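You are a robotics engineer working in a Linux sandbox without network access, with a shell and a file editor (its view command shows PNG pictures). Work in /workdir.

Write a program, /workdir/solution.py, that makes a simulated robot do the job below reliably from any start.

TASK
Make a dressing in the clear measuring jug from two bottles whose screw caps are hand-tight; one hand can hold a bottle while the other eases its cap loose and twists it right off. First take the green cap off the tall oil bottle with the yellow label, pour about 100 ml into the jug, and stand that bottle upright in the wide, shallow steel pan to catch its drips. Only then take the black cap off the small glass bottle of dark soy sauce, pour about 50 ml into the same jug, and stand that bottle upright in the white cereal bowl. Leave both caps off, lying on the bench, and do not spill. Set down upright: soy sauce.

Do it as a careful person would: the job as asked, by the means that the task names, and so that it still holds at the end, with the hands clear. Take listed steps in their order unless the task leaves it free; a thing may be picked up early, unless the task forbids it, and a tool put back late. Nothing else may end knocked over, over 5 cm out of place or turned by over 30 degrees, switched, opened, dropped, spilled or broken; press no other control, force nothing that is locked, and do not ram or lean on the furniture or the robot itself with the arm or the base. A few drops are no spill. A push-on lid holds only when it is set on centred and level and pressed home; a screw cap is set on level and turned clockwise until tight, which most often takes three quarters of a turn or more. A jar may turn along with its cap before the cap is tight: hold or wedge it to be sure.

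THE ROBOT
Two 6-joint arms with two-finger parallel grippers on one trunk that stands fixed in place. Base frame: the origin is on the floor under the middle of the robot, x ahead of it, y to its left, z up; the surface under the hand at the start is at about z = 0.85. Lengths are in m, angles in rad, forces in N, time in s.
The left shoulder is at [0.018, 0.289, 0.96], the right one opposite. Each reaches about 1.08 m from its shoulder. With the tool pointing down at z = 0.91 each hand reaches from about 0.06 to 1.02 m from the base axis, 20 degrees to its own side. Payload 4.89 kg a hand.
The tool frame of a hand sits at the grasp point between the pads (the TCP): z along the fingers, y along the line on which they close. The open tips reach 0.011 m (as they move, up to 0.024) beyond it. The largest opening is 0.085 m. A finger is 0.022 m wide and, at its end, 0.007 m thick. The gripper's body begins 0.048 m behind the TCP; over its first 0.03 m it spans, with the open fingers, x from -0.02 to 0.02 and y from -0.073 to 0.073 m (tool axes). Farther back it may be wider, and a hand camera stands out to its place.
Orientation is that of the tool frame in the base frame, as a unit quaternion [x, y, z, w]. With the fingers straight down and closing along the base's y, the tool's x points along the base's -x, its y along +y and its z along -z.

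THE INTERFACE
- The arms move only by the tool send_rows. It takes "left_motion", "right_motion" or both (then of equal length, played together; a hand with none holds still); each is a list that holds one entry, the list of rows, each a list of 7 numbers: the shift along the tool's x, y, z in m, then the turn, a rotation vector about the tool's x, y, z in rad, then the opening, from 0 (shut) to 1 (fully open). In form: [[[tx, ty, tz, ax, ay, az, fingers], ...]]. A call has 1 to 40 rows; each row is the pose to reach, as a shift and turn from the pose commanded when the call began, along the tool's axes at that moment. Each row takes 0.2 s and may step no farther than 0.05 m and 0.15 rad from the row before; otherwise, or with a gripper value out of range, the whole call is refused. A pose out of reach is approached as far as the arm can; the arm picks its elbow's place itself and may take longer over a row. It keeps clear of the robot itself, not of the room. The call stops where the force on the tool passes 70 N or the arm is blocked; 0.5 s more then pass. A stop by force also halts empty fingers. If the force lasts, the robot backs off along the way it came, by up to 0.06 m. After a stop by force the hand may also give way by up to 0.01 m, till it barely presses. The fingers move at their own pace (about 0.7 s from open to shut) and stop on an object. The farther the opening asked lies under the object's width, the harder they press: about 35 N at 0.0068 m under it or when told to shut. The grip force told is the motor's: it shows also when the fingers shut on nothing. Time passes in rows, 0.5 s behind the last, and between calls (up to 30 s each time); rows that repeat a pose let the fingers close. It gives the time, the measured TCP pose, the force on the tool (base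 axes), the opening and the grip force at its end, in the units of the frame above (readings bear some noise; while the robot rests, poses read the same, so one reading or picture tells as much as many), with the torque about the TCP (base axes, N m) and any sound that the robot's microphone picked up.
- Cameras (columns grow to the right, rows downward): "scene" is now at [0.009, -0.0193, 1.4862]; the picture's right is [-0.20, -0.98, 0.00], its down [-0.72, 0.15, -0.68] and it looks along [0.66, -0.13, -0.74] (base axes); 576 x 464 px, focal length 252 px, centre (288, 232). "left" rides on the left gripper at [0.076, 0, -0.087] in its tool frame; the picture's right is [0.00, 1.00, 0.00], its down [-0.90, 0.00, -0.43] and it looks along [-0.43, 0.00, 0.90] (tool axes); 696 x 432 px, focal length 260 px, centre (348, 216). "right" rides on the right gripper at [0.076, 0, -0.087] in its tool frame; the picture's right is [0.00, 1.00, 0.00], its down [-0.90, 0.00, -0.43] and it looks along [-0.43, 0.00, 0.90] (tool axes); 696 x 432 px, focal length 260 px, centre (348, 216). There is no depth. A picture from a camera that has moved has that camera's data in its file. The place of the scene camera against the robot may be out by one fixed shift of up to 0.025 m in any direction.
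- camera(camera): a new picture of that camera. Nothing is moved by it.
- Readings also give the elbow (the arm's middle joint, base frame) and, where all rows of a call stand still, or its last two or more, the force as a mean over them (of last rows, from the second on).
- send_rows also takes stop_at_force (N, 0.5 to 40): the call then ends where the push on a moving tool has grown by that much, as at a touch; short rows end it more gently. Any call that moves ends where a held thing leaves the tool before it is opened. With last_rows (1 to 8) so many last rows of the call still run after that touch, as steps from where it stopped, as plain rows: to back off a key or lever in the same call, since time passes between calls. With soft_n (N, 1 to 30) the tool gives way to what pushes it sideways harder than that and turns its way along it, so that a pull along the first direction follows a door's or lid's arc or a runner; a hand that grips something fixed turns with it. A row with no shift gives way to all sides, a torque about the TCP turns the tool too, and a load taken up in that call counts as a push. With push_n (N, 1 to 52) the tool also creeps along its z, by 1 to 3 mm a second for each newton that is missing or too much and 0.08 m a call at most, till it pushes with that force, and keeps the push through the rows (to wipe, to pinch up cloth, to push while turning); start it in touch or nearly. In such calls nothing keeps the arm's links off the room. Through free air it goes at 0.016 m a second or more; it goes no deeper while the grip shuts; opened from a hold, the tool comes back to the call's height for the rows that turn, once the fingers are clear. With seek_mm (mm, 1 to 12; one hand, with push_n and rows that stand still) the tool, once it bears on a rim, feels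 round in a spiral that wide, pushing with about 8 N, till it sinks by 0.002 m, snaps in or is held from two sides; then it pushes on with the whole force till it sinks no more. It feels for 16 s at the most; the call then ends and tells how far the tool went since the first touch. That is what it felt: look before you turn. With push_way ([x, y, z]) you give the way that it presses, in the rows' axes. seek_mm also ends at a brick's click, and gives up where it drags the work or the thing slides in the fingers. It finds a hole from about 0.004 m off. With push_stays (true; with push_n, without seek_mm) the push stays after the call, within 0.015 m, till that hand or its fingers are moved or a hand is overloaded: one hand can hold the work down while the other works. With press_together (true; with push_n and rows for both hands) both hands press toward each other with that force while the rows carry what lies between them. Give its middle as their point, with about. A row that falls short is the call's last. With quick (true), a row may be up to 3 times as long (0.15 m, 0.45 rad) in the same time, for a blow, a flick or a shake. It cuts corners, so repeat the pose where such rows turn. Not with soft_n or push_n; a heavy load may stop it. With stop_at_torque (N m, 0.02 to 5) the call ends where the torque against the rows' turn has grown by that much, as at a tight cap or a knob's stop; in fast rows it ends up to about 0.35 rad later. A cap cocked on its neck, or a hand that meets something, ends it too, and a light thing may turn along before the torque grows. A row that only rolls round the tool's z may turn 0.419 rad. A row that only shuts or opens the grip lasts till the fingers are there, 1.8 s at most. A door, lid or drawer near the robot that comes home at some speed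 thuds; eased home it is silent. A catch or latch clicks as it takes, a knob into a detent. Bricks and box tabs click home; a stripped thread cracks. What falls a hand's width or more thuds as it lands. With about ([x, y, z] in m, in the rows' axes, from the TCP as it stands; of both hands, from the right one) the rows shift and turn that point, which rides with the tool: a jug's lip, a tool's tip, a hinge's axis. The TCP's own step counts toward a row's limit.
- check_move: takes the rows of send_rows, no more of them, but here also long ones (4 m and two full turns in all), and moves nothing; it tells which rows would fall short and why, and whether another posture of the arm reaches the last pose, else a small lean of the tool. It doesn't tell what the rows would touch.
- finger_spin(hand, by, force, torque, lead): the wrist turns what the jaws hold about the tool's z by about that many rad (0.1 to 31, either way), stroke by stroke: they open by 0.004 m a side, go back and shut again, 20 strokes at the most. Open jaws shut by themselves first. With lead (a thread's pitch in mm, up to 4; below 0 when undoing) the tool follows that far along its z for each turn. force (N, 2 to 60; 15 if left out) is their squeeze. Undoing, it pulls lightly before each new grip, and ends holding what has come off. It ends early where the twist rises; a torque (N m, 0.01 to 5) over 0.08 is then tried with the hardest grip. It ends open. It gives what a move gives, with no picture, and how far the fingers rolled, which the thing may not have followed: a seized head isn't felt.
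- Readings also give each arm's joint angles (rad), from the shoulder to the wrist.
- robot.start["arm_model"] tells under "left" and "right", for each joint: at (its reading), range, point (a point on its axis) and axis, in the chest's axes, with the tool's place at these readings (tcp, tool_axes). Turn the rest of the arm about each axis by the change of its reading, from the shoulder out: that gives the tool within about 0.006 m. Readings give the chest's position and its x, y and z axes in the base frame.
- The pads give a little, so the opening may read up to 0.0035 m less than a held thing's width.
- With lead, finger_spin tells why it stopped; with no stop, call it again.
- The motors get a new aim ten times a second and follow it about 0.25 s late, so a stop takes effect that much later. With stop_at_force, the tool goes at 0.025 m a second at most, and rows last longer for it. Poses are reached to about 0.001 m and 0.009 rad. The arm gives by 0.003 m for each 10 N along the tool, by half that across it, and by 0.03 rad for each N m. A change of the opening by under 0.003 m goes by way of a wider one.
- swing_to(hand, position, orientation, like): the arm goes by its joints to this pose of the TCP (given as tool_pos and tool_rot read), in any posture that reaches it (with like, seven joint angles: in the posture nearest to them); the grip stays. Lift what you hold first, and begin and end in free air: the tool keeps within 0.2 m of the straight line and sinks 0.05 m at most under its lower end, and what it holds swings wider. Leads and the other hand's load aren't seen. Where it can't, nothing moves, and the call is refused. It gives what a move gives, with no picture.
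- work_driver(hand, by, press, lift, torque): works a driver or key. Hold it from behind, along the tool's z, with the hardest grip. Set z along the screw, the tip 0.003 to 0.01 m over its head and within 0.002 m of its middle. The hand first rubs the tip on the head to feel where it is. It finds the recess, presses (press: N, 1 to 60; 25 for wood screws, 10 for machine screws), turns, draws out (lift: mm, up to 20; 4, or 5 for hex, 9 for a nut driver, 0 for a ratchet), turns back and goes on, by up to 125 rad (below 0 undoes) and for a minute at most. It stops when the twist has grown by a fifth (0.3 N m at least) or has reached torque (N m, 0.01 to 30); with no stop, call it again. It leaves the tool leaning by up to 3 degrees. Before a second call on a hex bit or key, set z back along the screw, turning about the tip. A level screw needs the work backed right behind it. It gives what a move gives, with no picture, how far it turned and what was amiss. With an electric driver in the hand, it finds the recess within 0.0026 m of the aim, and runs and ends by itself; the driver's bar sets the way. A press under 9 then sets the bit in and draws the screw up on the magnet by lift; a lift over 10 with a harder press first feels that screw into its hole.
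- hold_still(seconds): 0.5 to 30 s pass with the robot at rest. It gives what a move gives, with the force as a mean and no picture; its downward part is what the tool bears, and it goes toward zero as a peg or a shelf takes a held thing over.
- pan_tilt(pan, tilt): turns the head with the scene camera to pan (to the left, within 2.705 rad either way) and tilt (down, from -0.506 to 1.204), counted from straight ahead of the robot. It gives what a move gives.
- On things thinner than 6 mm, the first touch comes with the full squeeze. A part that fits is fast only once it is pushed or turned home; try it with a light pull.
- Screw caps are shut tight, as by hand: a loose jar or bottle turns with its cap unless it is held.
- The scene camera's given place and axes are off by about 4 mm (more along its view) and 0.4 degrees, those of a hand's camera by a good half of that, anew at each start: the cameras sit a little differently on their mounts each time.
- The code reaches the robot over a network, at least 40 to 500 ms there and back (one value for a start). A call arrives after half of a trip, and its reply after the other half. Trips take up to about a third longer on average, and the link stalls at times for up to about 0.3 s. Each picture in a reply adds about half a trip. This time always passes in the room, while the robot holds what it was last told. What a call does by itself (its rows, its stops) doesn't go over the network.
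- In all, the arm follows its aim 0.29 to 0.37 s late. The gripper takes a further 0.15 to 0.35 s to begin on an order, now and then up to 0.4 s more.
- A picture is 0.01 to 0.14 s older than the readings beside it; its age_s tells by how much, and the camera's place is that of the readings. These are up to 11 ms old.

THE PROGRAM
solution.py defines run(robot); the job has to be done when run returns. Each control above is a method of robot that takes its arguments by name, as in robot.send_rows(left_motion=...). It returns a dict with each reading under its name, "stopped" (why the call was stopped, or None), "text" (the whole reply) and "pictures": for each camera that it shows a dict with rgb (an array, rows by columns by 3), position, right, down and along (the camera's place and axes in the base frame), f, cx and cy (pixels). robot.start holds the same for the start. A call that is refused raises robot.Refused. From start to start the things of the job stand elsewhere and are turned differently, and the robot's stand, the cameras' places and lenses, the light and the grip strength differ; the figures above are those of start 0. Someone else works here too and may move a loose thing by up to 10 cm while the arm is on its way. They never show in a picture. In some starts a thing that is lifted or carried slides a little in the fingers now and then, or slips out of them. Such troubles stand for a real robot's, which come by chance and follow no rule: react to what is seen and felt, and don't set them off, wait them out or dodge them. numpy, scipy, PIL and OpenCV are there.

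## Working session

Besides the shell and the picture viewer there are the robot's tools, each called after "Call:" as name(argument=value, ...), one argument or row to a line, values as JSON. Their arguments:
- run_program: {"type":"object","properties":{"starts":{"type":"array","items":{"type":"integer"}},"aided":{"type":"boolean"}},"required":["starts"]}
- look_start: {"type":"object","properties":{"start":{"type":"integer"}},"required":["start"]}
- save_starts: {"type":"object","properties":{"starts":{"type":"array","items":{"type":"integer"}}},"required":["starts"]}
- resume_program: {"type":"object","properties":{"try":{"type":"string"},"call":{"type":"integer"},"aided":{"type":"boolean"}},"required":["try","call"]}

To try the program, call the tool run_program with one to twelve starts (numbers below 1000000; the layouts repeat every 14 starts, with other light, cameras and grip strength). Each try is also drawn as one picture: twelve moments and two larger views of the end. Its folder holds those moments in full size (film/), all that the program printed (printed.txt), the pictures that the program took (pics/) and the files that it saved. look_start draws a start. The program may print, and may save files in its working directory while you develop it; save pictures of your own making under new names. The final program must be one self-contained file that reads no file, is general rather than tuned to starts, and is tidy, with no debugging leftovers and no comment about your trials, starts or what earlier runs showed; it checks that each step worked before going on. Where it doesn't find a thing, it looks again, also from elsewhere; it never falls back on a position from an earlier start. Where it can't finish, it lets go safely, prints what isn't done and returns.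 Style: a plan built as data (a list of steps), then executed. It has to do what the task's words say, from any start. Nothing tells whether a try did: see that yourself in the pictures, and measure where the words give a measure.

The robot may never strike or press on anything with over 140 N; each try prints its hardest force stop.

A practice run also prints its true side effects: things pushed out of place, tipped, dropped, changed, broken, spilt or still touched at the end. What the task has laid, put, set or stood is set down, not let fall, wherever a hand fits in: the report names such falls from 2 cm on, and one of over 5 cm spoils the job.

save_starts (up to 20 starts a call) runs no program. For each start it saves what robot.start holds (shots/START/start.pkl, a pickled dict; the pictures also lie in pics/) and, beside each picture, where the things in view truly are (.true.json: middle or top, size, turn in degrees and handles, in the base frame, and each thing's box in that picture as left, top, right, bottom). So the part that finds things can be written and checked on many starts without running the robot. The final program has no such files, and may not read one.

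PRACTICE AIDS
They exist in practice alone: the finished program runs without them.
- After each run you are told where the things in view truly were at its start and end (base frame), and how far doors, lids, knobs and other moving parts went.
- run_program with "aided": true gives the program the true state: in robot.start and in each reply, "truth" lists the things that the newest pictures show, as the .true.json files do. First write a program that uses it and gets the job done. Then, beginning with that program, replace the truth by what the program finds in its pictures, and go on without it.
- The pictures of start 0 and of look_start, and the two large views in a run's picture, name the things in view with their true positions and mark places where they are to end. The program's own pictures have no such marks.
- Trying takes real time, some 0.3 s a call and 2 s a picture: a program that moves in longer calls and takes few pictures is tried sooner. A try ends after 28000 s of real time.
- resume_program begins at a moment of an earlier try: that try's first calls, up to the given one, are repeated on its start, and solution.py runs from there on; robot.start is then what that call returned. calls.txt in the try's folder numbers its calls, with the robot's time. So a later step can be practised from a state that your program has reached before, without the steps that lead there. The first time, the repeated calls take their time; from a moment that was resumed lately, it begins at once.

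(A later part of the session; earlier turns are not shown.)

```bash
cd /workdir; cat src/h_job.py
```

```text
# ---------------------------------------------------------------- the steps

SURVEY = (("right", (0.36, -0.27, 1.32), 0.0), ("left", (0.33, 0.2, 1.32), 0.0), ("left", (0.5, 0.53, 1.33), 0.1),
          ("right", (0.46, -0.04, 1.32), 0.0), ("right", (0.62, -0.3, 1.3), 0.1), ("left", (0.7, 0.22, 1.3), 0.2))
SEARCH = ((0.4, -0.3, 1.3), (0.36, 0.05, 1.3), (0.62, 0.08, 1.3), (0.62, -0.25, 1.3))
REST = {"left": pose((0.58, 0.44, 1.3), from_side(0.0, 0.3)), "right": pose((0.42, -0.4, 1.28), from_above(0.3))}
SURE = {"oil": 0.36, "soy": 0.36, "open oil": 0.38, "open soy": 0.36, "jug": 0.38, "pan": 0.38, "bowl": 0.45,
        "oil cap": 0.38, "soy cap": 0.4}
LEAST_ROOM = {"pan": 0.004, "bowl": 0.016}      # with less, the right hand brings the bottle to the dish
POURING_ROUNDS = ((0.0, 2), (0.85, 2), (0.98, 1), (0.98, 1))    # (share to pour up to, long weighings after it)
CAP_SHAPE = np.array([[0, 0, 0.012, 0.02]])


class Job:
    """The steps of the job. Each first makes sure of what it needs, so that it can be tried again."""

    def __init__(self, robot):
        self.rig = Rig(robot)
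        self.scene = Scene()
        self.opened = set()
        self.doses = {}
        self.tipped = None          # (the function from tilt to tool pose, the tilt) while pouring

    # -- getting about

    def limits(self, hand):
        return dict(gap=max(self.rig.gap(hand), self.rig.opening[hand] * FULL_GAP), load=self.rig.held[hand],
                    others=self.rig.balls(OTHER[hand]), wrist=self.rig.wrist(hand))

    def travel(self, hand, goal):
        start = self.rig.pose(hand)
        if not np.allclose(start, goal, atol=0.002):
            pace = dict(step=0.02, angle_step=0.08) if self.rig.held[hand] else {}
            self.rig.move(hand, *self.scene.route(hand, start, goal, **self.limits(hand)), **pace)

    def lift(self, hand, height):
        """Raise the load till its foot is at least at a height over the bench."""
        missing = BENCH + height - self.rig.where(hand)[2, 3]
        if missing > 0.002:
            self.rig.move(hand, shifted(self.rig.pose(hand), UP * missing), step=0.012)

    def set_down(self, hand):
        """Lower the load by feel till it stands."""
        rig, load = self.rig, self.rig.held[hand]
        height = lambda: rig.where(hand)[2, 3] - BENCH - self.scene.floor(rig.where(hand)[:2, 3])
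        if not rig.feel(hand, shifted(rig.pose(hand), -UP * (height() + 0.06)), 2.5, step=0.002):
            raise Failed(f"nothing was felt under the {load.name}")
        if height() > 0.025:
            rig.move(hand, shifted(rig.pose(hand), UP * 0.02), step=0.012)
            raise Failed(f"the {load.name} met something on its way down")
        load.slide += height()

    def set_aside(self, hand):
        """Stand the load on a free part of the bench nearby, and keep hold of it."""
        self.lift(hand, 0.02)
        where = self.rig.where(hand)
        yaws = np.radians(np.arange(-70, 6, 15)) if hand == "left" else [bearing(where[:3, 0])]
        self.travel(hand, shifted(self.scene.free_spot(hand, where[:2, 3], yaws, **self.limits(hand)), UP * 0.03))
        self.set_down(hand)

    def rest(self):
        for hand in ("left", "right"):
            self.travel(hand, REST[hand])

    # -- looking

    def find(self, views, name, near=None, within=0.14):
        """Where the views show a thing, or None."""
        looks = "open " + name if name in self.opened else name
        may_share = lambda a, b: a in self.opened and b in FLOORS
        taken = [(place, POSTS[other][0][0] + 0.01) for other, place in self.scene.places.items()
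                 if other != name and not may_share(name, other) and not may_share(other, name)]
        foot = self.scene.floor(near) if name in self.opened else 0.0
        place, score = locate(views, looks, near, within, BENCH + foot, taken)
        expected = near is not None and np.linalg.norm(place - near) < EXPECTED
        return place if score + BENEFIT * expected > SURE[looks] else None

    def survey(self):
        """Find everything from above, then turn the left wrist over for its side grips."""
        views, scene = [], self.scene
        for hand, position, lean in SURVEY:
            self.travel(hand, pose(position, from_above(0.0, lean)))
            views.append(self.rig.view(hand))
        for name in ("oil", "bowl", "soy", "pan", "jug"):
            place = self.find(views, name)
            scene.places[name] = self.search(name, views) if place is None else place
        scene.turns["jug"] = handle_turn(views, scene.places["jug"])
        scene.clutter = Clutter(views, [(place, POSTS[name][0][0] + (0.055 if name == "jug" else 0.03))
                                        for name, place in scene.places.items()])
        self.rig.swing("left", REST["left"])

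    def search(self, name, views, near=None):
        """Look for a thing far and wide, from further places."""
        for position in SEARCH:
            with suppress(Failed):
                self.travel("right", pose(position, from_above(0.0)))
                views.append(self.rig.view("right"))
                place = self.find(views[-3:], name, near, within=0.25) if len(views) > 1 else None
                if place is not None:
                    return place
        raise Failed(f"the {name} is not to be seen")

    def look_at(self, name, sweep=()):
        """See anew where a thing stands, clear of the poses that the left hand is to take; tell whether it has moved.

        A new place is believed only when it is seen from two sides.
        """
        scene, before = self.scene, self.scene.places[name]
        views, tried = [], []
        for goal in scene.viewpoints(name, self.rig.pose("right"), self.rig.balls("left", sweep)):
            if len(tried) == 4 or any(np.linalg.norm(goal[:3, 3] - position) < 0.1 for position in tried):
                continue
            tried.append(goal[:3, 3])
            with suppress(Failed):
                self.travel("right", goal)
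                views.append(self.rig.view("right"))
                place = self.find(views[-2:], name, before)
                if place is not None and (len(views) > 1 or np.linalg.norm(place - before) < EXPECTED):
                    break
        else:
            place = self.search(name, views, before)
        scene.places[name], moved = place, np.linalg.norm(place - before) > EXPECTED
        if name == "jug" and (moved or not len(sweep)):
            scene.turns[name] = handle_turn(views[-2:], place)
        return moved

    def top(self, bottle):
        """The height over its foot at which a bottle is pinched to carry it, and its width there."""
        if bottle.name in self.opened:
            return bottle.mouth, bottle.neck_width
        return bottle.cap_top - 0.012, bottle.cap_width

    def sight(self, bottle):
        """Centre on a bottle's top from two opposite sides, so that the camera's own error cancels; tell its pose."""
        scene, name = self.scene, bottle.name
        self.look_at(name)
        place, views, found = scene.places[name], [], []
        overs = [backed(top_grip(place, bottle.cap_top + scene.floor(place), facing(place), lean), 0.06)
                 for lean in LEANS]
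        pairs = [[over @ pose((0, 0, 0), turn(UP, roll)) for roll in (-np.pi / 2, np.pi / 2)] for over in overs]
        rooms = [min(SNUG, *scene.room("right", pair, **self.limits("right"))) for pair in pairs]
        for goal in pairs[int(np.argmax(rooms))]:
            self.travel("right", goal)
            views.append(self.rig.view("right"))
            found.append(self.find(views[-1:], name, place, within=0.025))
            if found[-1] is None or np.linalg.norm(found[-1] - found[0]) > 0.016:
                raise Failed(f"the {bottle.title} is not where it was")
        place = scene.places[name] = np.mean(found, axis=0)
        scene.turns[name] = flats_turn(views, place) if bottle.square else 0.0
        return upright(place, scene.turns[name], scene.floor(place))

    def slid(self, bottle):
        """See whether the bottle has slid farther down in the left hand, and allow for it."""
        rig, load = self.rig, self.rig.held["left"]
        seen = sag(View(rig.picture("left")), bottle.name, rig.pose("left") @ load.grip)
        if load.first_sag is None:
            load.first_sag = seen
        slide = seen - load.first_sag if rig.gap("left") > load.width - 0.004 else 0.06
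        if slide < load.slide + 0.004:
            return False
        load.slide = slide
        return True

    # -- taking hold and letting go

    def hold(self, hand, name, shape, where):
        """Note that the hand now holds a thing that is at the given pose."""
        self.rig.held[hand] = Load(name, self.rig.gap(hand), shape, np.linalg.inv(self.rig.pose(hand)) @ where)
        self.scene.places.pop(name, None)

    def release(self, hand):
        rig, load = self.rig, self.rig.held[hand]
        if load and not rig.holds(OTHER[hand], load.name):
            self.scene.places[load.name] = rig.where(hand)[:2, 3]
        rig.fingers(hand, FULL_GAP if hand == "left" else min(rig.gap(hand) + 0.034, FULL_GAP))

    def let_go(self, hand):
        """Open the fingers and draw them back."""
        self.release(hand)
        self.rig.move(hand, backed(self.rig.pose(hand), 0.085 if hand == "left" else 0.06), step=0.015)

    def close_on(self, hand, bottle, grip, width, where):
        """Feel forward to the grip and shut the hand on a bottle that stands at a pose."""
        if self.rig.feel(hand, grip, 5.0, step=0.005) or abs(self.rig.fingers(hand, 0) - width) > 0.006:
            self.let_go(hand)
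            raise Failed(f"the {hand} hand missed the {bottle.title}")
        self.hold(hand, bottle.name, bottle.shape, where)

    def pinch(self, bottle, grip, where):
        """Come down round a bottle's cap or neck and shut the right hand on it."""
        width = self.top(bottle)[1]
        self.rig.opening["right"] = (width + 0.036) / FULL_GAP
        self.travel("right", backed(grip, 0.055))
        self.close_on("right", bottle, grip, width, where)

    def carry(self, end):
        """Bring the bottle in the right hand to a pose."""
        self.lift("right", LOW)
        self.travel("right", end @ np.linalg.inv(self.rig.held["right"].seat))

    def take(self, bottle):
        """Bring a bottle by its top to where both hands have room, and grip its body with the left hand."""
        rig, scene = self.rig, self.scene
        if rig.holds("left", bottle.name):
            return
        self.travel("left", REST["left"])
        start = self.sight(bottle)
        top = self.top(bottle)[0] + scene.floor(start[:2, 3])
        pinch, end, yaw = scene.hand_over(bottle, top, start, REST["left"])
        self.pinch(bottle, pinch, start)
        if end is not start:
            self.carry(end)
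            self.set_down("right")
        spot = rig.where("right")[:2, 3]
        grip = side_grip(bottle, spot, yaw)
        self.travel("left", backed(grip, 0.085))
        rig.move("left", backed(grip, 0.055))
        self.close_on("left", bottle, grip, bottle.width, upright(spot, yaw))
        self.let_go("right")

    def secure(self, bottle, height):
        """Raise the bottle in the left hand to a height; if it has slid far, stand it and grip it anew."""
        rig = self.rig
        for _ in range(3):
            self.slid(bottle)
            if rig.held["left"].slide < bottle.most_slide:
                self.lift("left", height)
                self.slid(bottle)
            if rig.held["left"].slide < bottle.most_slide:
                self.lift("left", height)
                return
            self.travel("right", REST["right"])
            self.set_aside("left")
            place, yaw = rig.where("left")[:2, 3], bearing(rig.where("left")[:3, 0])
            self.release("left")
            self.close_on("left", bottle, side_grip(bottle, place, yaw), bottle.width, upright(place, yaw))
        raise Failed(f"the {bottle.title} keeps sliding")

    # -- caps

    def uncap(self, bottle):
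        """Ease the cap loose and twist it right off, while the left hand holds the bottle."""
        rig = self.rig
        if bottle.name in self.opened:
            return
        self.take(bottle)
        where = rig.where("left")
        self.pinch(bottle, top_grip(where[:2, 3], bottle.cap_top, bearing(where[:3, 0])), where)
        for _ in range(4):
            reply = rig.call("finger_spin", hand="right", by=-12.0, force=30.0, torque=2.0, lead=-3.0)
            if "come off" in (reply["stopped"] or ""):
                break
        else:
            raise Failed(f"the cap of the {bottle.title} did not come off")
        self.opened.add(bottle.name)
        tool = rig.pose("right")
        self.hold("right", bottle.cap, CAP_SHAPE, pose(tool[:3, 3] - 0.022 * UP, turn(UP, bearing(-tool[:3, 0]))))
        self.lift("right", bottle.mouth + 0.032)

    def lay_cap(self, bottle):
        """Lay the cap on a free part of the bench, and see that it lies there."""
        if self.rig.holds("right", bottle.cap):
            self.set_aside("right")
            self.let_go("right")
        self.look_at(bottle.cap)

    # -- pouring

    def tip(self, tilt):
        tool, start = self.tipped
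        self.tipped = tool, tilt
        tilts = np.linspace(start, tilt, max(1, math.ceil(abs(tilt - start) / 3)) + 1)[1:]
        stopped = self.rig.follow("left", [tool(tilt) for tilt in tilts])
        if stopped:
            raise Failed(f"the bottle could not be tilted: {stopped}")

    def aim(self, bottle):
        """Bring the bottle's lip over the jug, tilted almost far enough to pour."""
        self.look_at("jug")
        for _ in range(6):
            self.secure(bottle, 0.025)
            tool = self.scene.pouring(bottle, self.rig.held["left"])
            sweep = [tool(tilt) for tilt in range(0, 111, 15)]
            sweep += list(along([self.rig.pose("left"), tool(0)], 0.08, 0.4))
            if self.look_at("jug", sweep):
                continue
            self.travel("left", tool(0))
            if self.slid(bottle) or self.look_at("jug", sweep):
                continue
            self.tipped = tool, 0
            self.tip(bottle.first_tilt)
            if not self.look_at("jug", sweep):
                return
            self.tip(0)
        raise Failed(f"the {bottle.title} could not be brought over the jug")

    def pour(self, bottle, millilitres):
        """Tilt the bottle by small steps and weigh it after each, till it is lighter by the amount."""
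        rig = self.rig
        self.take(bottle)
        self.aim(bottle)
        dose = self.doses.setdefault(bottle.name, Dose(bottle, rig.state["clock"]))

        def weigh_at(tilt, seconds):
            dose.advance(self.tipped[1], rig.state["clock"] + 0.6)
            self.tip(tilt)
            weight = rig.weight("left", seconds)
            dose.weigh(tilt, rig.state["clock"], seconds, weight)

        tilt = bottle.first_tilt
        for share, weighings in POURING_ROUNDS:
            if dose.amount() > 0.95 * millilitres:
                break
            while dose.amount() < share * millilitres and tilt < 112:
                tilt = dose.next_tilt(tilt, 1.03 * share * millilitres, 6.0, 2.5)
                weigh_at(tilt, 4)
            for _ in range(weighings):
                weigh_at(bottle.first_tilt, 30)
        self.tip(0)
        self.tipped = None
        if dose.amount() < 0.85 * millilitres:
            raise Failed(f"only about {dose.amount():.0f} ml have run out")
        print(f"poured about {dose.amount():.0f} ml from the {bottle.title}")

    # -- putting away

    def stand(self, bottle, dish):
        """Stand the open bottle in its dish: with the left hand if that has room, else with the right."""
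        if not self.rig.holds("left", bottle.name):
            if self.stands_in(bottle, dish):
                return
            self.stand_from_above(bottle, self.sight(bottle), dish)
        elif not self.stand_from_side(bottle, dish):
            self.set_aside("left")
            self.look_at(dish)
            self.stand_from_above(bottle, self.rig.where("left"), dish)
        if not self.stands_in(bottle, dish):
            raise Failed(f"the {bottle.title} does not stand in the {dish}")

    def stands_in(self, bottle, dish):
        places = self.scene.places
        self.travel("left", REST["left"])
        self.look_at(bottle.name)
        if np.linalg.norm(places[bottle.name] - places[dish]) > 0.03:
            self.look_at(dish)
        return np.linalg.norm(places[bottle.name] - places[dish]) < 0.03

    def stand_from_side(self, bottle, dish):
        """Tell whether the left hand had room to stand the bottle in the dish."""
        rig, scene = self.rig, self.scene
        clear = POSTS[dish][0][1] + 0.03
        for _ in range(6):
            self.travel("right", REST["right"])
            if scene.dish_grip(rig.held["left"], dish)[1] < LEAST_ROOM[dish]:
                return False
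            self.secure(bottle, clear)
            grip = scene.dish_grip(rig.held["left"], dish)[0]
            self.travel("left", shifted(grip, UP * clear))
            if self.look_at(dish, [grip, backed(grip, 0.085)]) or self.slid(bottle):
                continue
            rig.move("left", shifted(rig.pose("left"), [*(scene.places[dish] - rig.where("left")[:2, 3]), 0]))
            self.set_down("left")
            if not self.look_at(dish, [backed(grip, 0.085)]):
                self.let_go("left")
                return True
        raise Failed(f"the {bottle.title} could not be brought into the {dish}")

    def stand_from_above(self, bottle, start, dish):
        """Take the bottle by its neck from the pose in which it stands, and carry it into the dish."""
        rig, scene = self.rig, self.scene
        clear, own = POSTS[dish][0][1] + 0.03, bearing(start[:3, 0])
        ends = [upright(scene.places[dish], own + spin, clear) for spin in (0, 0.5, -0.5, 1.0)]
        pinch, end = scene.carrying(bottle, bottle.mouth + scene.floor(start[:2, 3]), start, ends,
                                    rig.pose("left"), REST["left"])
        self.pinch(bottle, pinch, start)
        if rig.held["left"]:
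            self.let_go("left")
            self.travel("left", REST["left"])
        self.carry(end)
        seen = self.find([rig.view("right")], dish, scene.places[dish])
        if seen is not None and np.linalg.norm(seen - scene.places[dish]) > EXPECTED:
            scene.places[dish] = end[:2, 3] = seen
            self.carry(end)
        self.set_down("right")
        self.let_go("right")

    # -- after a failed step

    def recover(self):
        """Bring a tilted bottle upright, and free the hands that have lost their load or their purpose."""
        rig = self.rig
        rig.weight("left", 1.0)
        if self.tipped and rig.held["left"]:
            self.tip(0)
        self.tipped = None
        while rig.dropped:
            name, place = rig.dropped.popitem()
            if not any(rig.holds(hand, name) for hand in OTHER):
                self.scene.places[name] = place
        if any(rig.holds("right", bottle.name) for bottle in (OIL, SOY)):
            if rig.where("right")[2, 3] > BENCH + 0.01:
                self.set_aside("right")
            self.let_go("right")
        for hand, load in list(rig.held.items()):
            capped = hand == "left" and load and load.name not in self.opened
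            if capped or not load and rig.opening[hand] == 0:
                self.let_go(hand)

    def give_up(self):
        """Set down whatever is still held and take the hands away."""
        for hand in ("right", "left"):
            with suppress(Failed):
                if self.rig.held[hand]:
                    self.set_aside(hand)
                    self.let_go(hand)
                self.travel(hand, REST[hand])


@dataclass(frozen=True)
class Step:
    title: str
    action: Callable
    arguments: tuple = ()
    vital: bool = True      # whether the steps after it depend on it


PLAN = [
    Step("find the things", Job.survey),
    Step("take the green cap off the oil bottle", Job.uncap, (OIL,)),
    Step("lay the green cap on the bench", Job.lay_cap, (OIL,), vital=False),
    Step("pour 100 ml of oil into the jug", Job.pour, (OIL, 100)),
    Step("stand the oil bottle in the pan", Job.stand, (OIL, "pan")),
    Step("take the black cap off the soy sauce bottle", Job.uncap, (SOY,)),
    Step("lay the black cap on the bench", Job.lay_cap, (SOY,), vital=False),
    Step("pour 50 ml of soy sauce into the jug", Job.pour, (SOY, 50)),
    Step("stand the soy sauce bottle in the bowl", Job.stand, (SOY, "bowl")),
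    Step("take the hands away", Job.rest),
]


def attempt(job, step):
    """Do a step, trying again after trouble; tell whether it is done."""
    for _ in range(4 if step.vital else 2):
        try:
            step.action(job, *step.arguments)
            return True
        except Failed as trouble:
            print(f"{step.title}: {trouble}")
        for _ in range(2):
            with suppress(Failed):
                job.recover()
                break
    return False


def run(robot):
    job, undone = Job(robot), []
    for number, step in enumerate(PLAN):
        if attempt(job, step):
            continue
        if step.vital or job.rig.held["right"]:
            undone += PLAN[number:]
            job.give_up()
            break
        undone.append(step)
    print("not done: " + "; ".join(step.title for step in undone) if undone else "the dressing is made")
```

```bash
cd /workdir; cat src/c_vision.py src/d_clutter.py src/f_rig.py src/g_dose.py
```

```text
# ---------------------------------------------------------------- vision

# What a thing looks like: (cue, radius, height over its foot, weight). An "edge" is a level
# circle seen as an outline, any other cue a level disc of that colour.
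LOOKS = {
    "oil": [("green", 0.016, 0.274, 0.35), ("edge", 0.018, 0.274, 0.15), ("edge", 0.018, 0.254, 0.1),
            ("amber", 0.028, 0.16, 0.25), ("edge", 0.041, 0.182, 0.15)],
    "soy": [("edge", 0.0135, 0.184, 0.42), ("edge", 0.0135, 0.164, 0.43), ("edge", 0.022, 0.085, 0.39),
            ("edge", 0.022, 0.05, 0.33), ("edge", 0.022, 0.012, 0.33), ("dark", 0.012, 0.166, 0.34),
            ("amber", 0.035, 0.17, -0.76), ("plain", 0.035, 0.17, -0.39)],
    "open oil": [("edge", 0.011, 0.273, 0.2), ("edge", 0.017, 0.253, 0.7), ("edge", 0.041, 0.16, 0.6),
                 ("edge", 0.041, 0.132, 0.2), ("edge", 0.041, 0.056, 0.4), ("black", 0.028, 0.16, 0.25),
                 ("black", 0.03, 0.1, 0.1), ("plain", 0.07, 0.12, -0.5)],
    "open soy": [("edge", 0.0075, 0.183, 0.25), ("edge", 0.0135, 0.168, 0.35), ("edge", 0.022, 0.085, 0.3),
                 ("edge", 0.022, 0.012, 0.45), ("green", 0.04, 0.02, -0.5)],
    "oil cap": [("green", 0.016, 0.014, 0.9), ("edge", 0.018, 0.016, 0.3), ("green", 0.04, 0.014, -0.9)],
    "soy cap": [("dark", 0.012, 0.014, 0.8), ("edge", 0.014, 0.016, 0.4), ("dark", 0.035, 0.014, -1.0)],
    "jug": [("edge", 0.043, 0.0, 0.7), ("edge", 0.049, 0.016, 0.2), ("edge", 0.055, 0.1, 0.2),
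            ("edge", 0.058, 0.145, 0.5), ("dark", 0.05, 0.14, -0.25)],
    "pan": [("edge", 0.094, 0.047, 0.74), ("edge", 0.07, 0.003, 0.41), ("dark", 0.085, 0.045, -1.2),
            ("black", 0.085, 0.045, -1.2), ("white", 0.06, 0.01, 0.2), ("white", 0.06, 0.03, -0.34)],
    "bowl": [("edge", 0.076, 0.066, 0.72), ("edge", 0.036, 0.01, 0.28), ("dark", 0.065, 0.06, -0.3),
             ("white", 0.065, 0.06, 0.3), ("white", 0.1, 0.06, -0.3)],
}

# Curves (x, y, z in mm; x points away from the holding hand) on the left half of a held bottle.
OUTLINES = {
    "oil": [[(-30, 32, 174), (-26, 34.5, 182), (-25, 33, 191), (-21.5, 28.8, 202), (-19, 22.8, 214), (-7, 19, 226),
             (6, 15, 238)]],
    "soy": [[(-13.5, 0, 164), (-12.5, 5, 164), (-9.5, 9.5, 164)], [(-13.5, 0, 168), (-12.5, 5, 168), (-9.5, 9.5, 168)],
            [(-2, 11, 160), (-2, 11, 135), (-3, 19, 112), (-5, 22, 95)]],
}
EXPECTED, BENEFIT = 0.012, 0.1      # a match this near to where a thing was gets the benefit of the doubt


def ramp(values, low, high):
    return np.clip((values - low) / (high - low), 0, 1).astype(np.float32)


class View:
    """A picture with its camera, its colour cues and the pixels that the robot does not hide."""

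    def __init__(self, picture, hidden_by=()):
        self.eye = np.array(picture["position"], float)
        self.axes = np.array([picture["right"], picture["down"], picture["along"]], float)
        self.focal = picture["f"]
        self.centre = np.array([picture["cx"], picture["cy"]]) - 0.5
        rgb = cv2.GaussianBlur(np.asarray(picture["rgb"], np.float32), (0, 0), 0.7)
        rows, cols = np.indices(rgb.shape[:2])
        u, v = abs(cols - self.centre[0]) / self.focal, (rows - self.centre[1]) / self.focal
        own_fingers = (v > 0.12) & (u > 0.3) & ((u < 0.68) | (v > 0.32)) | (v > 0.6)
        self.clear = (~own_fingers).astype(np.float32)
        for *point, radius in hidden_by:
            depth = self.axes[2] @ (point - self.eye)
            if depth > radius:
                size = self.focal * radius * np.linalg.norm(point - self.eye) / depth ** 2
                cv2.circle(self.clear, tuple(map(int, self.project(point))), int(size), 0, -1)
        steel = np.median(rgb[~own_fingers], axis=0)
        self.rgb = rgb * (128 / steel).astype(np.float32)
        red, green, blue = self.rgb.transpose(2, 0, 1)
        top, low = self.rgb.max(axis=2), self.rgb.min(axis=2)
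        self.cues = {
            "green": ramp((green - np.maximum(red, blue)) / (green + 15), 0.12, 0.3),
            "amber": ramp((red - blue) / (red + 15), 0.08, 0.22),
            "dark": 1 - ramp(top, 60, 95),
            "black": 1 - ramp(top / (cv2.medianBlur(top.clip(0, 255).astype(np.uint8), 121) + 1.0), 0.45, 0.75),
            "white": ramp(low, 135, 170),
            "plain": 1 - ramp((top - low) / (top + 15), 0.1, 0.2),
        }
        self.slope = np.hypot(cv2.Sobel(green, -1, 1, 0), cv2.Sobel(green, -1, 0, 1)) / 8
        self.grain = float(np.percentile(self.slope[~own_fingers], 35)) * 2 + 0.6

    def project(self, points):
        local = (np.asarray(points) - self.eye) @ self.axes.T
        return self.centre + self.focal * local[..., :2] / np.maximum(local[..., 2:], 1e-3)

    def level(self, image, xs, ys, z):
        """The image laid on the level plane at z; rows run along x and columns along y."""
        plane = np.array([[0, xs[1] - xs[0], xs[0]], [ys[1] - ys[0], 0, ys[0]], [0, 0, z]])
        plane[:, 2] -= self.eye
        lens = np.array([[self.focal, 0, self.centre[0]], [0, self.focal, self.centre[1]], [0, 0, 1]])
        return cv2.warpPerspective(image, lens @ self.axes @ plane, (len(ys), len(xs)),
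                                   flags=cv2.INTER_LINEAR | cv2.WARP_INVERSE_MAP)

    def edges(self, xs, ys, z):
        """The edge directions on a level plane."""
        pixel = np.linalg.norm([xs.mean(), ys.mean(), z] - self.eye) / self.focal
        return edge_field(self.level(self.rgb, xs, ys, z), 0.6, float(self.grain * (xs[1] - xs[0]) / pixel))


def edge_field(rgb, blur, grain):
    """Edges as (cos, sin) of twice their normal's angle from the rows' axis, fading out under the grain."""
    smooth = cv2.GaussianBlur(rgb, (0, 0), blur)
    gx, gy = (cv2.Sobel(smooth, -1, *order) / 8 for order in ((0, 1), (1, 0)))
    xx, yy, xy = (gx * gx).mean(axis=2), (gy * gy).mean(axis=2), (gx * gy).mean(axis=2)
    total = xx + yy + grain ** 2
    return (xx - yy) / total, 2 * xy / total


def match(views, looks, xs, ys, foot):
    """How well a thing that stands at each place of the grid explains the views."""
    step = xs[1] - xs[0]
    score = np.zeros((len(xs), len(ys)), np.float32)
    for cue, radius, height, weight in looks:
        reach = int(radius / step) + 4
        dx, dy = np.mgrid[-reach:reach + 1, -reach:reach + 1] * step
        off, angle = np.hypot(dx, dy) - radius, 2 * np.arctan2(dy, dx)
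        shape = np.exp(-0.5 * (off / max(0.6 * step, 0.0008)) ** 2) if cue == "edge" else ramp(-off, -step, step)
        shape = shape / shape.sum()
        kernels = [shape * np.cos(angle), shape * np.sin(angle)] if cue == "edge" else [shape]
        seen, found = 0, [0] * len(kernels)
        for view in views:
            clear = cv2.erode(view.level(view.clear, xs, ys, foot + height), np.ones((5, 5)))
            layers = view.edges(xs, ys, foot + height) if cue == "edge" else [
                view.level(view.cues[cue], xs, ys, foot + height)]
            seen = seen + clear
            found = [total + layer * clear for total, layer in zip(found, layers)]
        spread = lambda image, kernel: cv2.filter2D(image, -1, kernel, borderType=cv2.BORDER_CONSTANT)
        score += weight * sum(map(spread, found, kernels)) / (spread(seen, shape) + 0.12 * len(views))
    return score


def locate(views, name, near=None, within=0.14, foot=BENCH, avoid=()):
    """The best place for a thing, and its score: over the whole bench or near a given place."""
    looks = LOOKS[name]
    border = max(radius for _, radius, _, _ in looks) + 0.01

    def best(box, step, favoured=None):
        xs, ys = (np.arange(low - border, high + border, step) for low, high in box)
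        score = cv2.GaussianBlur(match(views, looks, xs, ys, foot), (0, 0), 0.001 / step)
        away = lambda place: np.hypot(xs[:, None] - place[0], ys - place[1])
        allowed = (abs(xs - np.mean(box[0])) <= np.ptp(box[0]) / 2)[:, None] & (
            abs(ys - np.mean(box[1])) <= np.ptp(box[1]) / 2)
        for place, radius in avoid:
            allowed &= away(place) > radius
        if favoured is not None:
            score += BENEFIT * (away(favoured) < EXPECTED)
        i, j = np.unravel_index(np.where(allowed, score, -9).argmax(), score.shape)
        return np.array([xs[i], ys[j]]), float(score[i, j])

    rough, _ = best(WORK_AREA if near is None else [(c - within, c + within) for c in near], 0.002, near)
    return best([(c - 0.005, c + 0.005) for c in rough], 0.0005 if border < 0.065 else 0.001)


def best_turn(views, place, outlines, span):
    """The turn about the vertical, within span, that lays level outlines (height, points) on edges."""
    turns = np.radians(np.arange(0, span, 1.0))
    xs, ys = (np.arange(c - 0.12, c + 0.12, 0.001) for c in place)
    score = np.zeros(len(turns))
    for height, outline in outlines:
        points = np.exp(1j * turns)[:, None] * outline
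        normal = 2 * np.angle(1j * np.gradient(points, axis=1))
        index = [(points.real + 0.12) / 0.001, (points.imag + 0.12) / 0.001]
        for view in views:
            clear = cv2.erode(view.level(view.clear, xs, ys, BENCH + height), np.ones((5, 5)))
            cos, sin = (ndimage.map_coordinates(layer * clear, index, order=1)
                        for layer in view.edges(xs, ys, BENCH + height))
            score += (cos * np.cos(normal) + sin * np.sin(normal)).mean(axis=1)
    return float(turns[ndimage.gaussian_filter1d(score, 2.5, mode="wrap").argmax()])


def flats_turn(views, place):
    """The direction in which a flat side of the rounded-square oil bottle faces."""
    a = np.linspace(0, 2 * np.pi, 120)
    square = np.exp(1j * a) / (abs(np.cos(a)) ** 3.5 + abs(np.sin(a)) ** 3.5) ** (1 / 3.5)
    return best_turn(views, place, [(0.182, 0.038 * square), (0.132, 0.0395 * square), (0.056, 0.0395 * square)], 90)


def handle_turn(views, place):
    """The direction of the jug's handle, from its bar and the spout that lies opposite."""
    t = np.linspace(0, 1, 20)
    outlines = [(0.13, 0.094 + 0.016j * (t - 0.5))]
    for sign in (1, -1):
        outlines.append((0.135, 0.064 + 0.028 * t + 0.009j * sign))
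        outlines.append((0.145, -0.072 + 0.022 * t + 1j * sign * (0.006 + 0.026 * t)))
    return best_turn(views, place, outlines, 360)


def sag(view, name, where):
    """How far under the pose where the holding hand's camera sees a bottle."""
    field = [cv2.GaussianBlur(layer, (0, 0), 1.0) for layer in edge_field(view.rgb, 0.7, 2.0)]
    shifts = np.array(list(itertools.product((-2, 0, 2, 5), np.arange(-3, 3.1, 0.5), np.arange(-50, 9))))
    found = seen = 0
    for corners, side in itertools.product(OUTLINES[name], (1, -1)):
        curve = ndimage.zoom(np.array(corners, float), (40 / len(corners), 1), order=1) * [1, side, 1]
        pixels = view.project(0.001 * (curve + shifts[:, None]) @ where[:3, :3].T + where[:3, 3])
        cols, rows = np.moveaxis(pixels.astype(np.float32), -1, 0)
        normal = 2 * np.arctan2(-np.gradient(rows, axis=1), np.gradient(cols, axis=1))
        cos, sin = (cv2.remap(layer, cols, rows, cv2.INTER_LINEAR) for layer in field)
        inside = (rows > 2) & (rows < view.centre[1] + 0.3 * view.focal)
        found = found + ((cos * np.cos(normal) + sin * np.sin(normal)) * inside).sum(axis=1)
        seen = seen + inside.sum(axis=1)
    return -0.001 * shifts[(found / (seen + 5)).argmax(), 2]


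def bare_steel(view):
    """The pixels that lie in wide, smooth, grey stretches: the bare bench."""
    smooth = (view.slope < 1.6 * view.grain) & (view.cues["dark"] < 0.9) & (view.cues["plain"] > 0.05)
    smooth = cv2.morphologyEx(smooth.astype(np.uint8), cv2.MORPH_CLOSE, np.ones((2, 2)))
    smooth = cv2.morphologyEx(smooth, cv2.MORPH_OPEN, np.ones((5, 5)))
    _, labels, stats, _ = cv2.connectedComponentsWithStats(smooth, connectivity=4)
    wide = stats[:, cv2.CC_STAT_AREA] > 4000
    wide[0] = False
    return cv2.dilate(wide[labels].astype(np.float32), np.ones((5, 5)))


def blob(radius):
    return np.hypot(*np.mgrid[-radius:radius + 1, -radius:radius + 1]) < radius + 0.5


class Clutter:
    """The other things on the bench: the space through which no view sees bare steel.

    The space round the things that are known by name, given as (place, radius), is left out.
    """

    STEP, BORDER = 0.01, 12

    def __init__(self, views, known):
        self.xs, self.ys = np.arange(0.26, 1.1, self.STEP), np.arange(-0.7, 0.75, self.STEP)
        masks = [bare_steel(view) for view in views]
        unknown = np.all([np.hypot(self.xs[:, None] - x, self.ys - y) > radius for (x, y), radius in known], axis=0)
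        layers, standing = [], True
        for height in np.arange(0.0, 0.32, self.STEP):
            flat = lambda view, image: view.level(image, self.xs, self.ys, BENCH + height)
            clear = np.array([flat(view, view.clear) > 0.99 for view in views])
            bare = np.array([flat(view, mask) > 0.5 for view, mask in zip(views, masks)])
            solid = (clear.sum(axis=0) >= 2) & ~(clear & bare).any(axis=0) & unknown
            layers.append(ndimage.binary_opening(solid, blob(1 if height < 0.075 else 3)) & standing)
            standing = ndimage.binary_dilation(layers[-1])
        free = np.pad(~np.array(layers), ((0, self.BORDER), (self.BORDER, 0), (0, 0)), constant_values=True)
        self.distance = (ndimage.distance_transform_edt(free) - 0.5) * self.STEP

    def gap(self, balls):
        """For each set of balls, its least distance to the clutter."""
        x, y, z = np.moveaxis((balls[..., :3] - [self.xs[0], self.ys[0], BENCH]) / self.STEP, -1, 0)
        distance = ndimage.map_coordinates(self.distance, [z, x + self.BORDER, y], order=1, mode="nearest")
        return (distance - balls[..., 3]).min(axis=1)


# ---------------------------------------------------------------- the robot's controls

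OTHER = {"left": "right", "right": "left"}


class Rig:
    """The robot in terms of base-frame poses; it knows what each hand holds."""

    def __init__(self, robot):
        self.robot = robot
        self.state = dict(robot.start)
        self.opening = {"left": 1.0, "right": 1.0}
        self.held = {"left": None, "right": None}
        self.dropped = {}           # over which place each lost load left the hand

    def call(self, control, **arguments):
        """Use a control, keep its readings and make sure that no load is lost."""
        try:
            reply = getattr(self.robot, control)(**arguments)
        except self.robot.Refused as refusal:
            raise Failed(f"{control} was refused: {refusal}") from None
        self.state.update(reply)
        for hand, load in self.held.items():
            if load and self.gap(hand) < 0.008:
                self.held[hand], self.dropped[load.name] = None, (self.pose(hand) @ load.seat)[:2, 3]
                raise Failed(f"the {load.name} has slipped out of the {hand} hand")
        return reply

    def pose(self, hand):
        return pose(self.state[hand + "_tool_pos"], Rotation.from_quat(self.state[hand + "_tool_rot"]).as_matrix())

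    def where(self, hand):
        """The pose of what the hand holds."""
        return self.pose(hand) @ self.held[hand].seat

    def gap(self, hand):
        return self.state[hand + "_finger_gap"]

    def wrist(self, hand):
        return 1 if self.state[hand + "_joint angles"][5] > 0 else -1

    def holds(self, hand, name):
        return bool(self.held[hand]) and self.held[hand].name == name

    def balls(self, hand, poses=()):
        """Balls that cover the arm and what it holds, now and at the further poses."""
        poses = np.array([self.pose(hand), *poses])
        balls = posture(hand, poses, self.gap(hand), self.wrist(hand))[1]
        if self.held[hand]:
            balls = np.hstack([balls, placed(poses, self.held[hand].balls)])
        return balls.reshape(-1, 4)

    def follow(self, hand, poses, **options):
        """Send the poses as rows; tell why the motion was stopped, if it was."""
        while len(poses):
            local = np.linalg.inv(self.pose(hand)) @ np.array(poses[:40])
            spins = Rotation.from_matrix(local[:, :3, :3]).as_rotvec()
            count = int(np.argmax(np.append(np.linalg.norm(spins, axis=1) > 2.8, True)))
            rows = np.c_[local[:, :3, 3], spins, np.full(len(local), self.opening[hand])][:count]
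            stopped = self.call("send_rows", **{hand + "_motion": [rows.tolist()]}, **options)["stopped"]
            if stopped:
                return stopped
            poses = poses[count:]
        return None

    def move(self, hand, *corners, step=0.035, angle_step=0.12, **options):
        """Go through free air; the arm must get there."""
        stopped = self.follow(hand, along([self.pose(hand), *corners], step, angle_step, eased=True), **options)
        if stopped or np.linalg.norm(self.pose(hand)[:3, 3] - corners[-1][:3, 3]) > 0.012:
            raise Failed(f"the {hand} arm did not get through: {stopped or 'it fell short'}")

    def feel(self, hand, goal, force, step=0.003):
        """Creep toward a pose; tell whether something was touched on the way."""
        return self.follow(hand, along([self.pose(hand), goal], step, 0.03), stop_at_force=force) is not None

    def fingers(self, hand, gap):
        """Set the fingers to a gap, or shut them with 0; tell the gap that they come to."""
        if gap:
            self.held[hand] = None
        self.opening[hand] = min(1.0, gap / FULL_GAP)
        for _ in range(2):
            self.call("send_rows", **{hand + "_motion": [[[0.0] * 6 + [self.opening[hand]]]]})
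            if gap == 0 and self.state[hand + "_gripper_force"] > 15 or self.gap(hand) > gap - 0.003 > 0:
                break
        return self.gap(hand)

    def weight(self, hand, seconds):
        """The mean weight on a hand at rest."""
        return -self.call("hold_still", seconds=seconds)[hand + "_mean force"][2]

    def picture(self, hand):
        return self.call("camera", camera=hand)["pictures"][hand]

    def view(self, hand):
        hidden = self.balls(OTHER[hand])
        if self.held[hand]:
            hidden = np.vstack([hidden, placed(self.pose(hand), self.held[hand].balls)[0]])
        return View(self.picture(hand), hidden)

    def swing(self, hand, goal):
        joints = np.insert(posture(hand, goal)[0][0], 2, 0.0)
        self.call("swing_to", hand=hand, position=goal[:3, 3].tolist(), like=joints.tolist(),
                  orientation=Rotation.from_matrix(goal[:3, :3]).as_quat().tolist())


# ---------------------------------------------------------------- dosing by weight


class Dose:
    """How much has run out of a bottle, judged from the noisy weights felt while it is tilted.

    Many guesses of the tilt at which it starts to run and of how freely it runs are carried
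    along; each is believed as far as it explains all the weighings so far.
    """

    NOISE = 0.17        # N, of a one-second mean
    GUESSES = 40000

    def __init__(self, bottle, clock):
        random = np.random.default_rng(0)
        self.newton_per_ml = bottle.density * 9.81e-3
        self.onset = random.uniform(bottle.first_tilt, 108, self.GUESSES)
        self.slope = bottle.ml_per_degree * np.exp(random.normal(0, 0.25, self.GUESSES))
        self.ease = bottle.ease * np.exp(random.normal(0, 0.7, self.GUESSES))
        self.out = np.zeros(self.GUESSES)
        self.sums = np.zeros((3, self.GUESSES))
        self.belief = np.full(self.GUESSES, 1 / self.GUESSES)
        self.clock = clock

    def after(self, tilt, seconds):
        """The amounts out after a while at a tilt."""
        head = np.maximum(self.slope * (tilt - self.onset) - self.out, 0)
        return self.out + head - head / (1 + 0.5 * self.ease * np.sqrt(head) * seconds) ** 2

    def advance(self, tilt, clock):
        self.out, self.clock = self.after(tilt, clock - self.clock), clock

    def weigh(self, tilt, clock, seconds, weight):
        """Take in a mean weight over the seconds up to the clock."""
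        self.advance(tilt, max(self.clock, clock - seconds))
        full = weight + self.newton_per_ml * self.after(tilt, seconds / 2)
        self.advance(tilt, clock)
        self.sums += seconds * np.array([full ** 0, full, full ** 2])
        misfit = (self.sums[2] - self.sums[1] ** 2 / self.sums[0]) / self.NOISE ** 2
        self.belief = np.exp(-0.5 * (misfit - misfit.min()))
        self.belief /= self.belief.sum()

    def amount(self):
        return float(self.belief @ self.out)

    def next_tilt(self, tilt, target, seconds, stride):
        """The steepest next tilt at which the pour stays gentle and cannot well pass the target."""
        for change in stride * np.array([1, 0.6, 0.3, 0.15, 0, -0.15, -0.3, -0.6]):
            out = self.after(tilt + change, seconds)
            if self.belief @ ((out > 1.12 * target) | (out - self.out > 0.35 * target)) < 0.01:
                break
        return tilt + change
```

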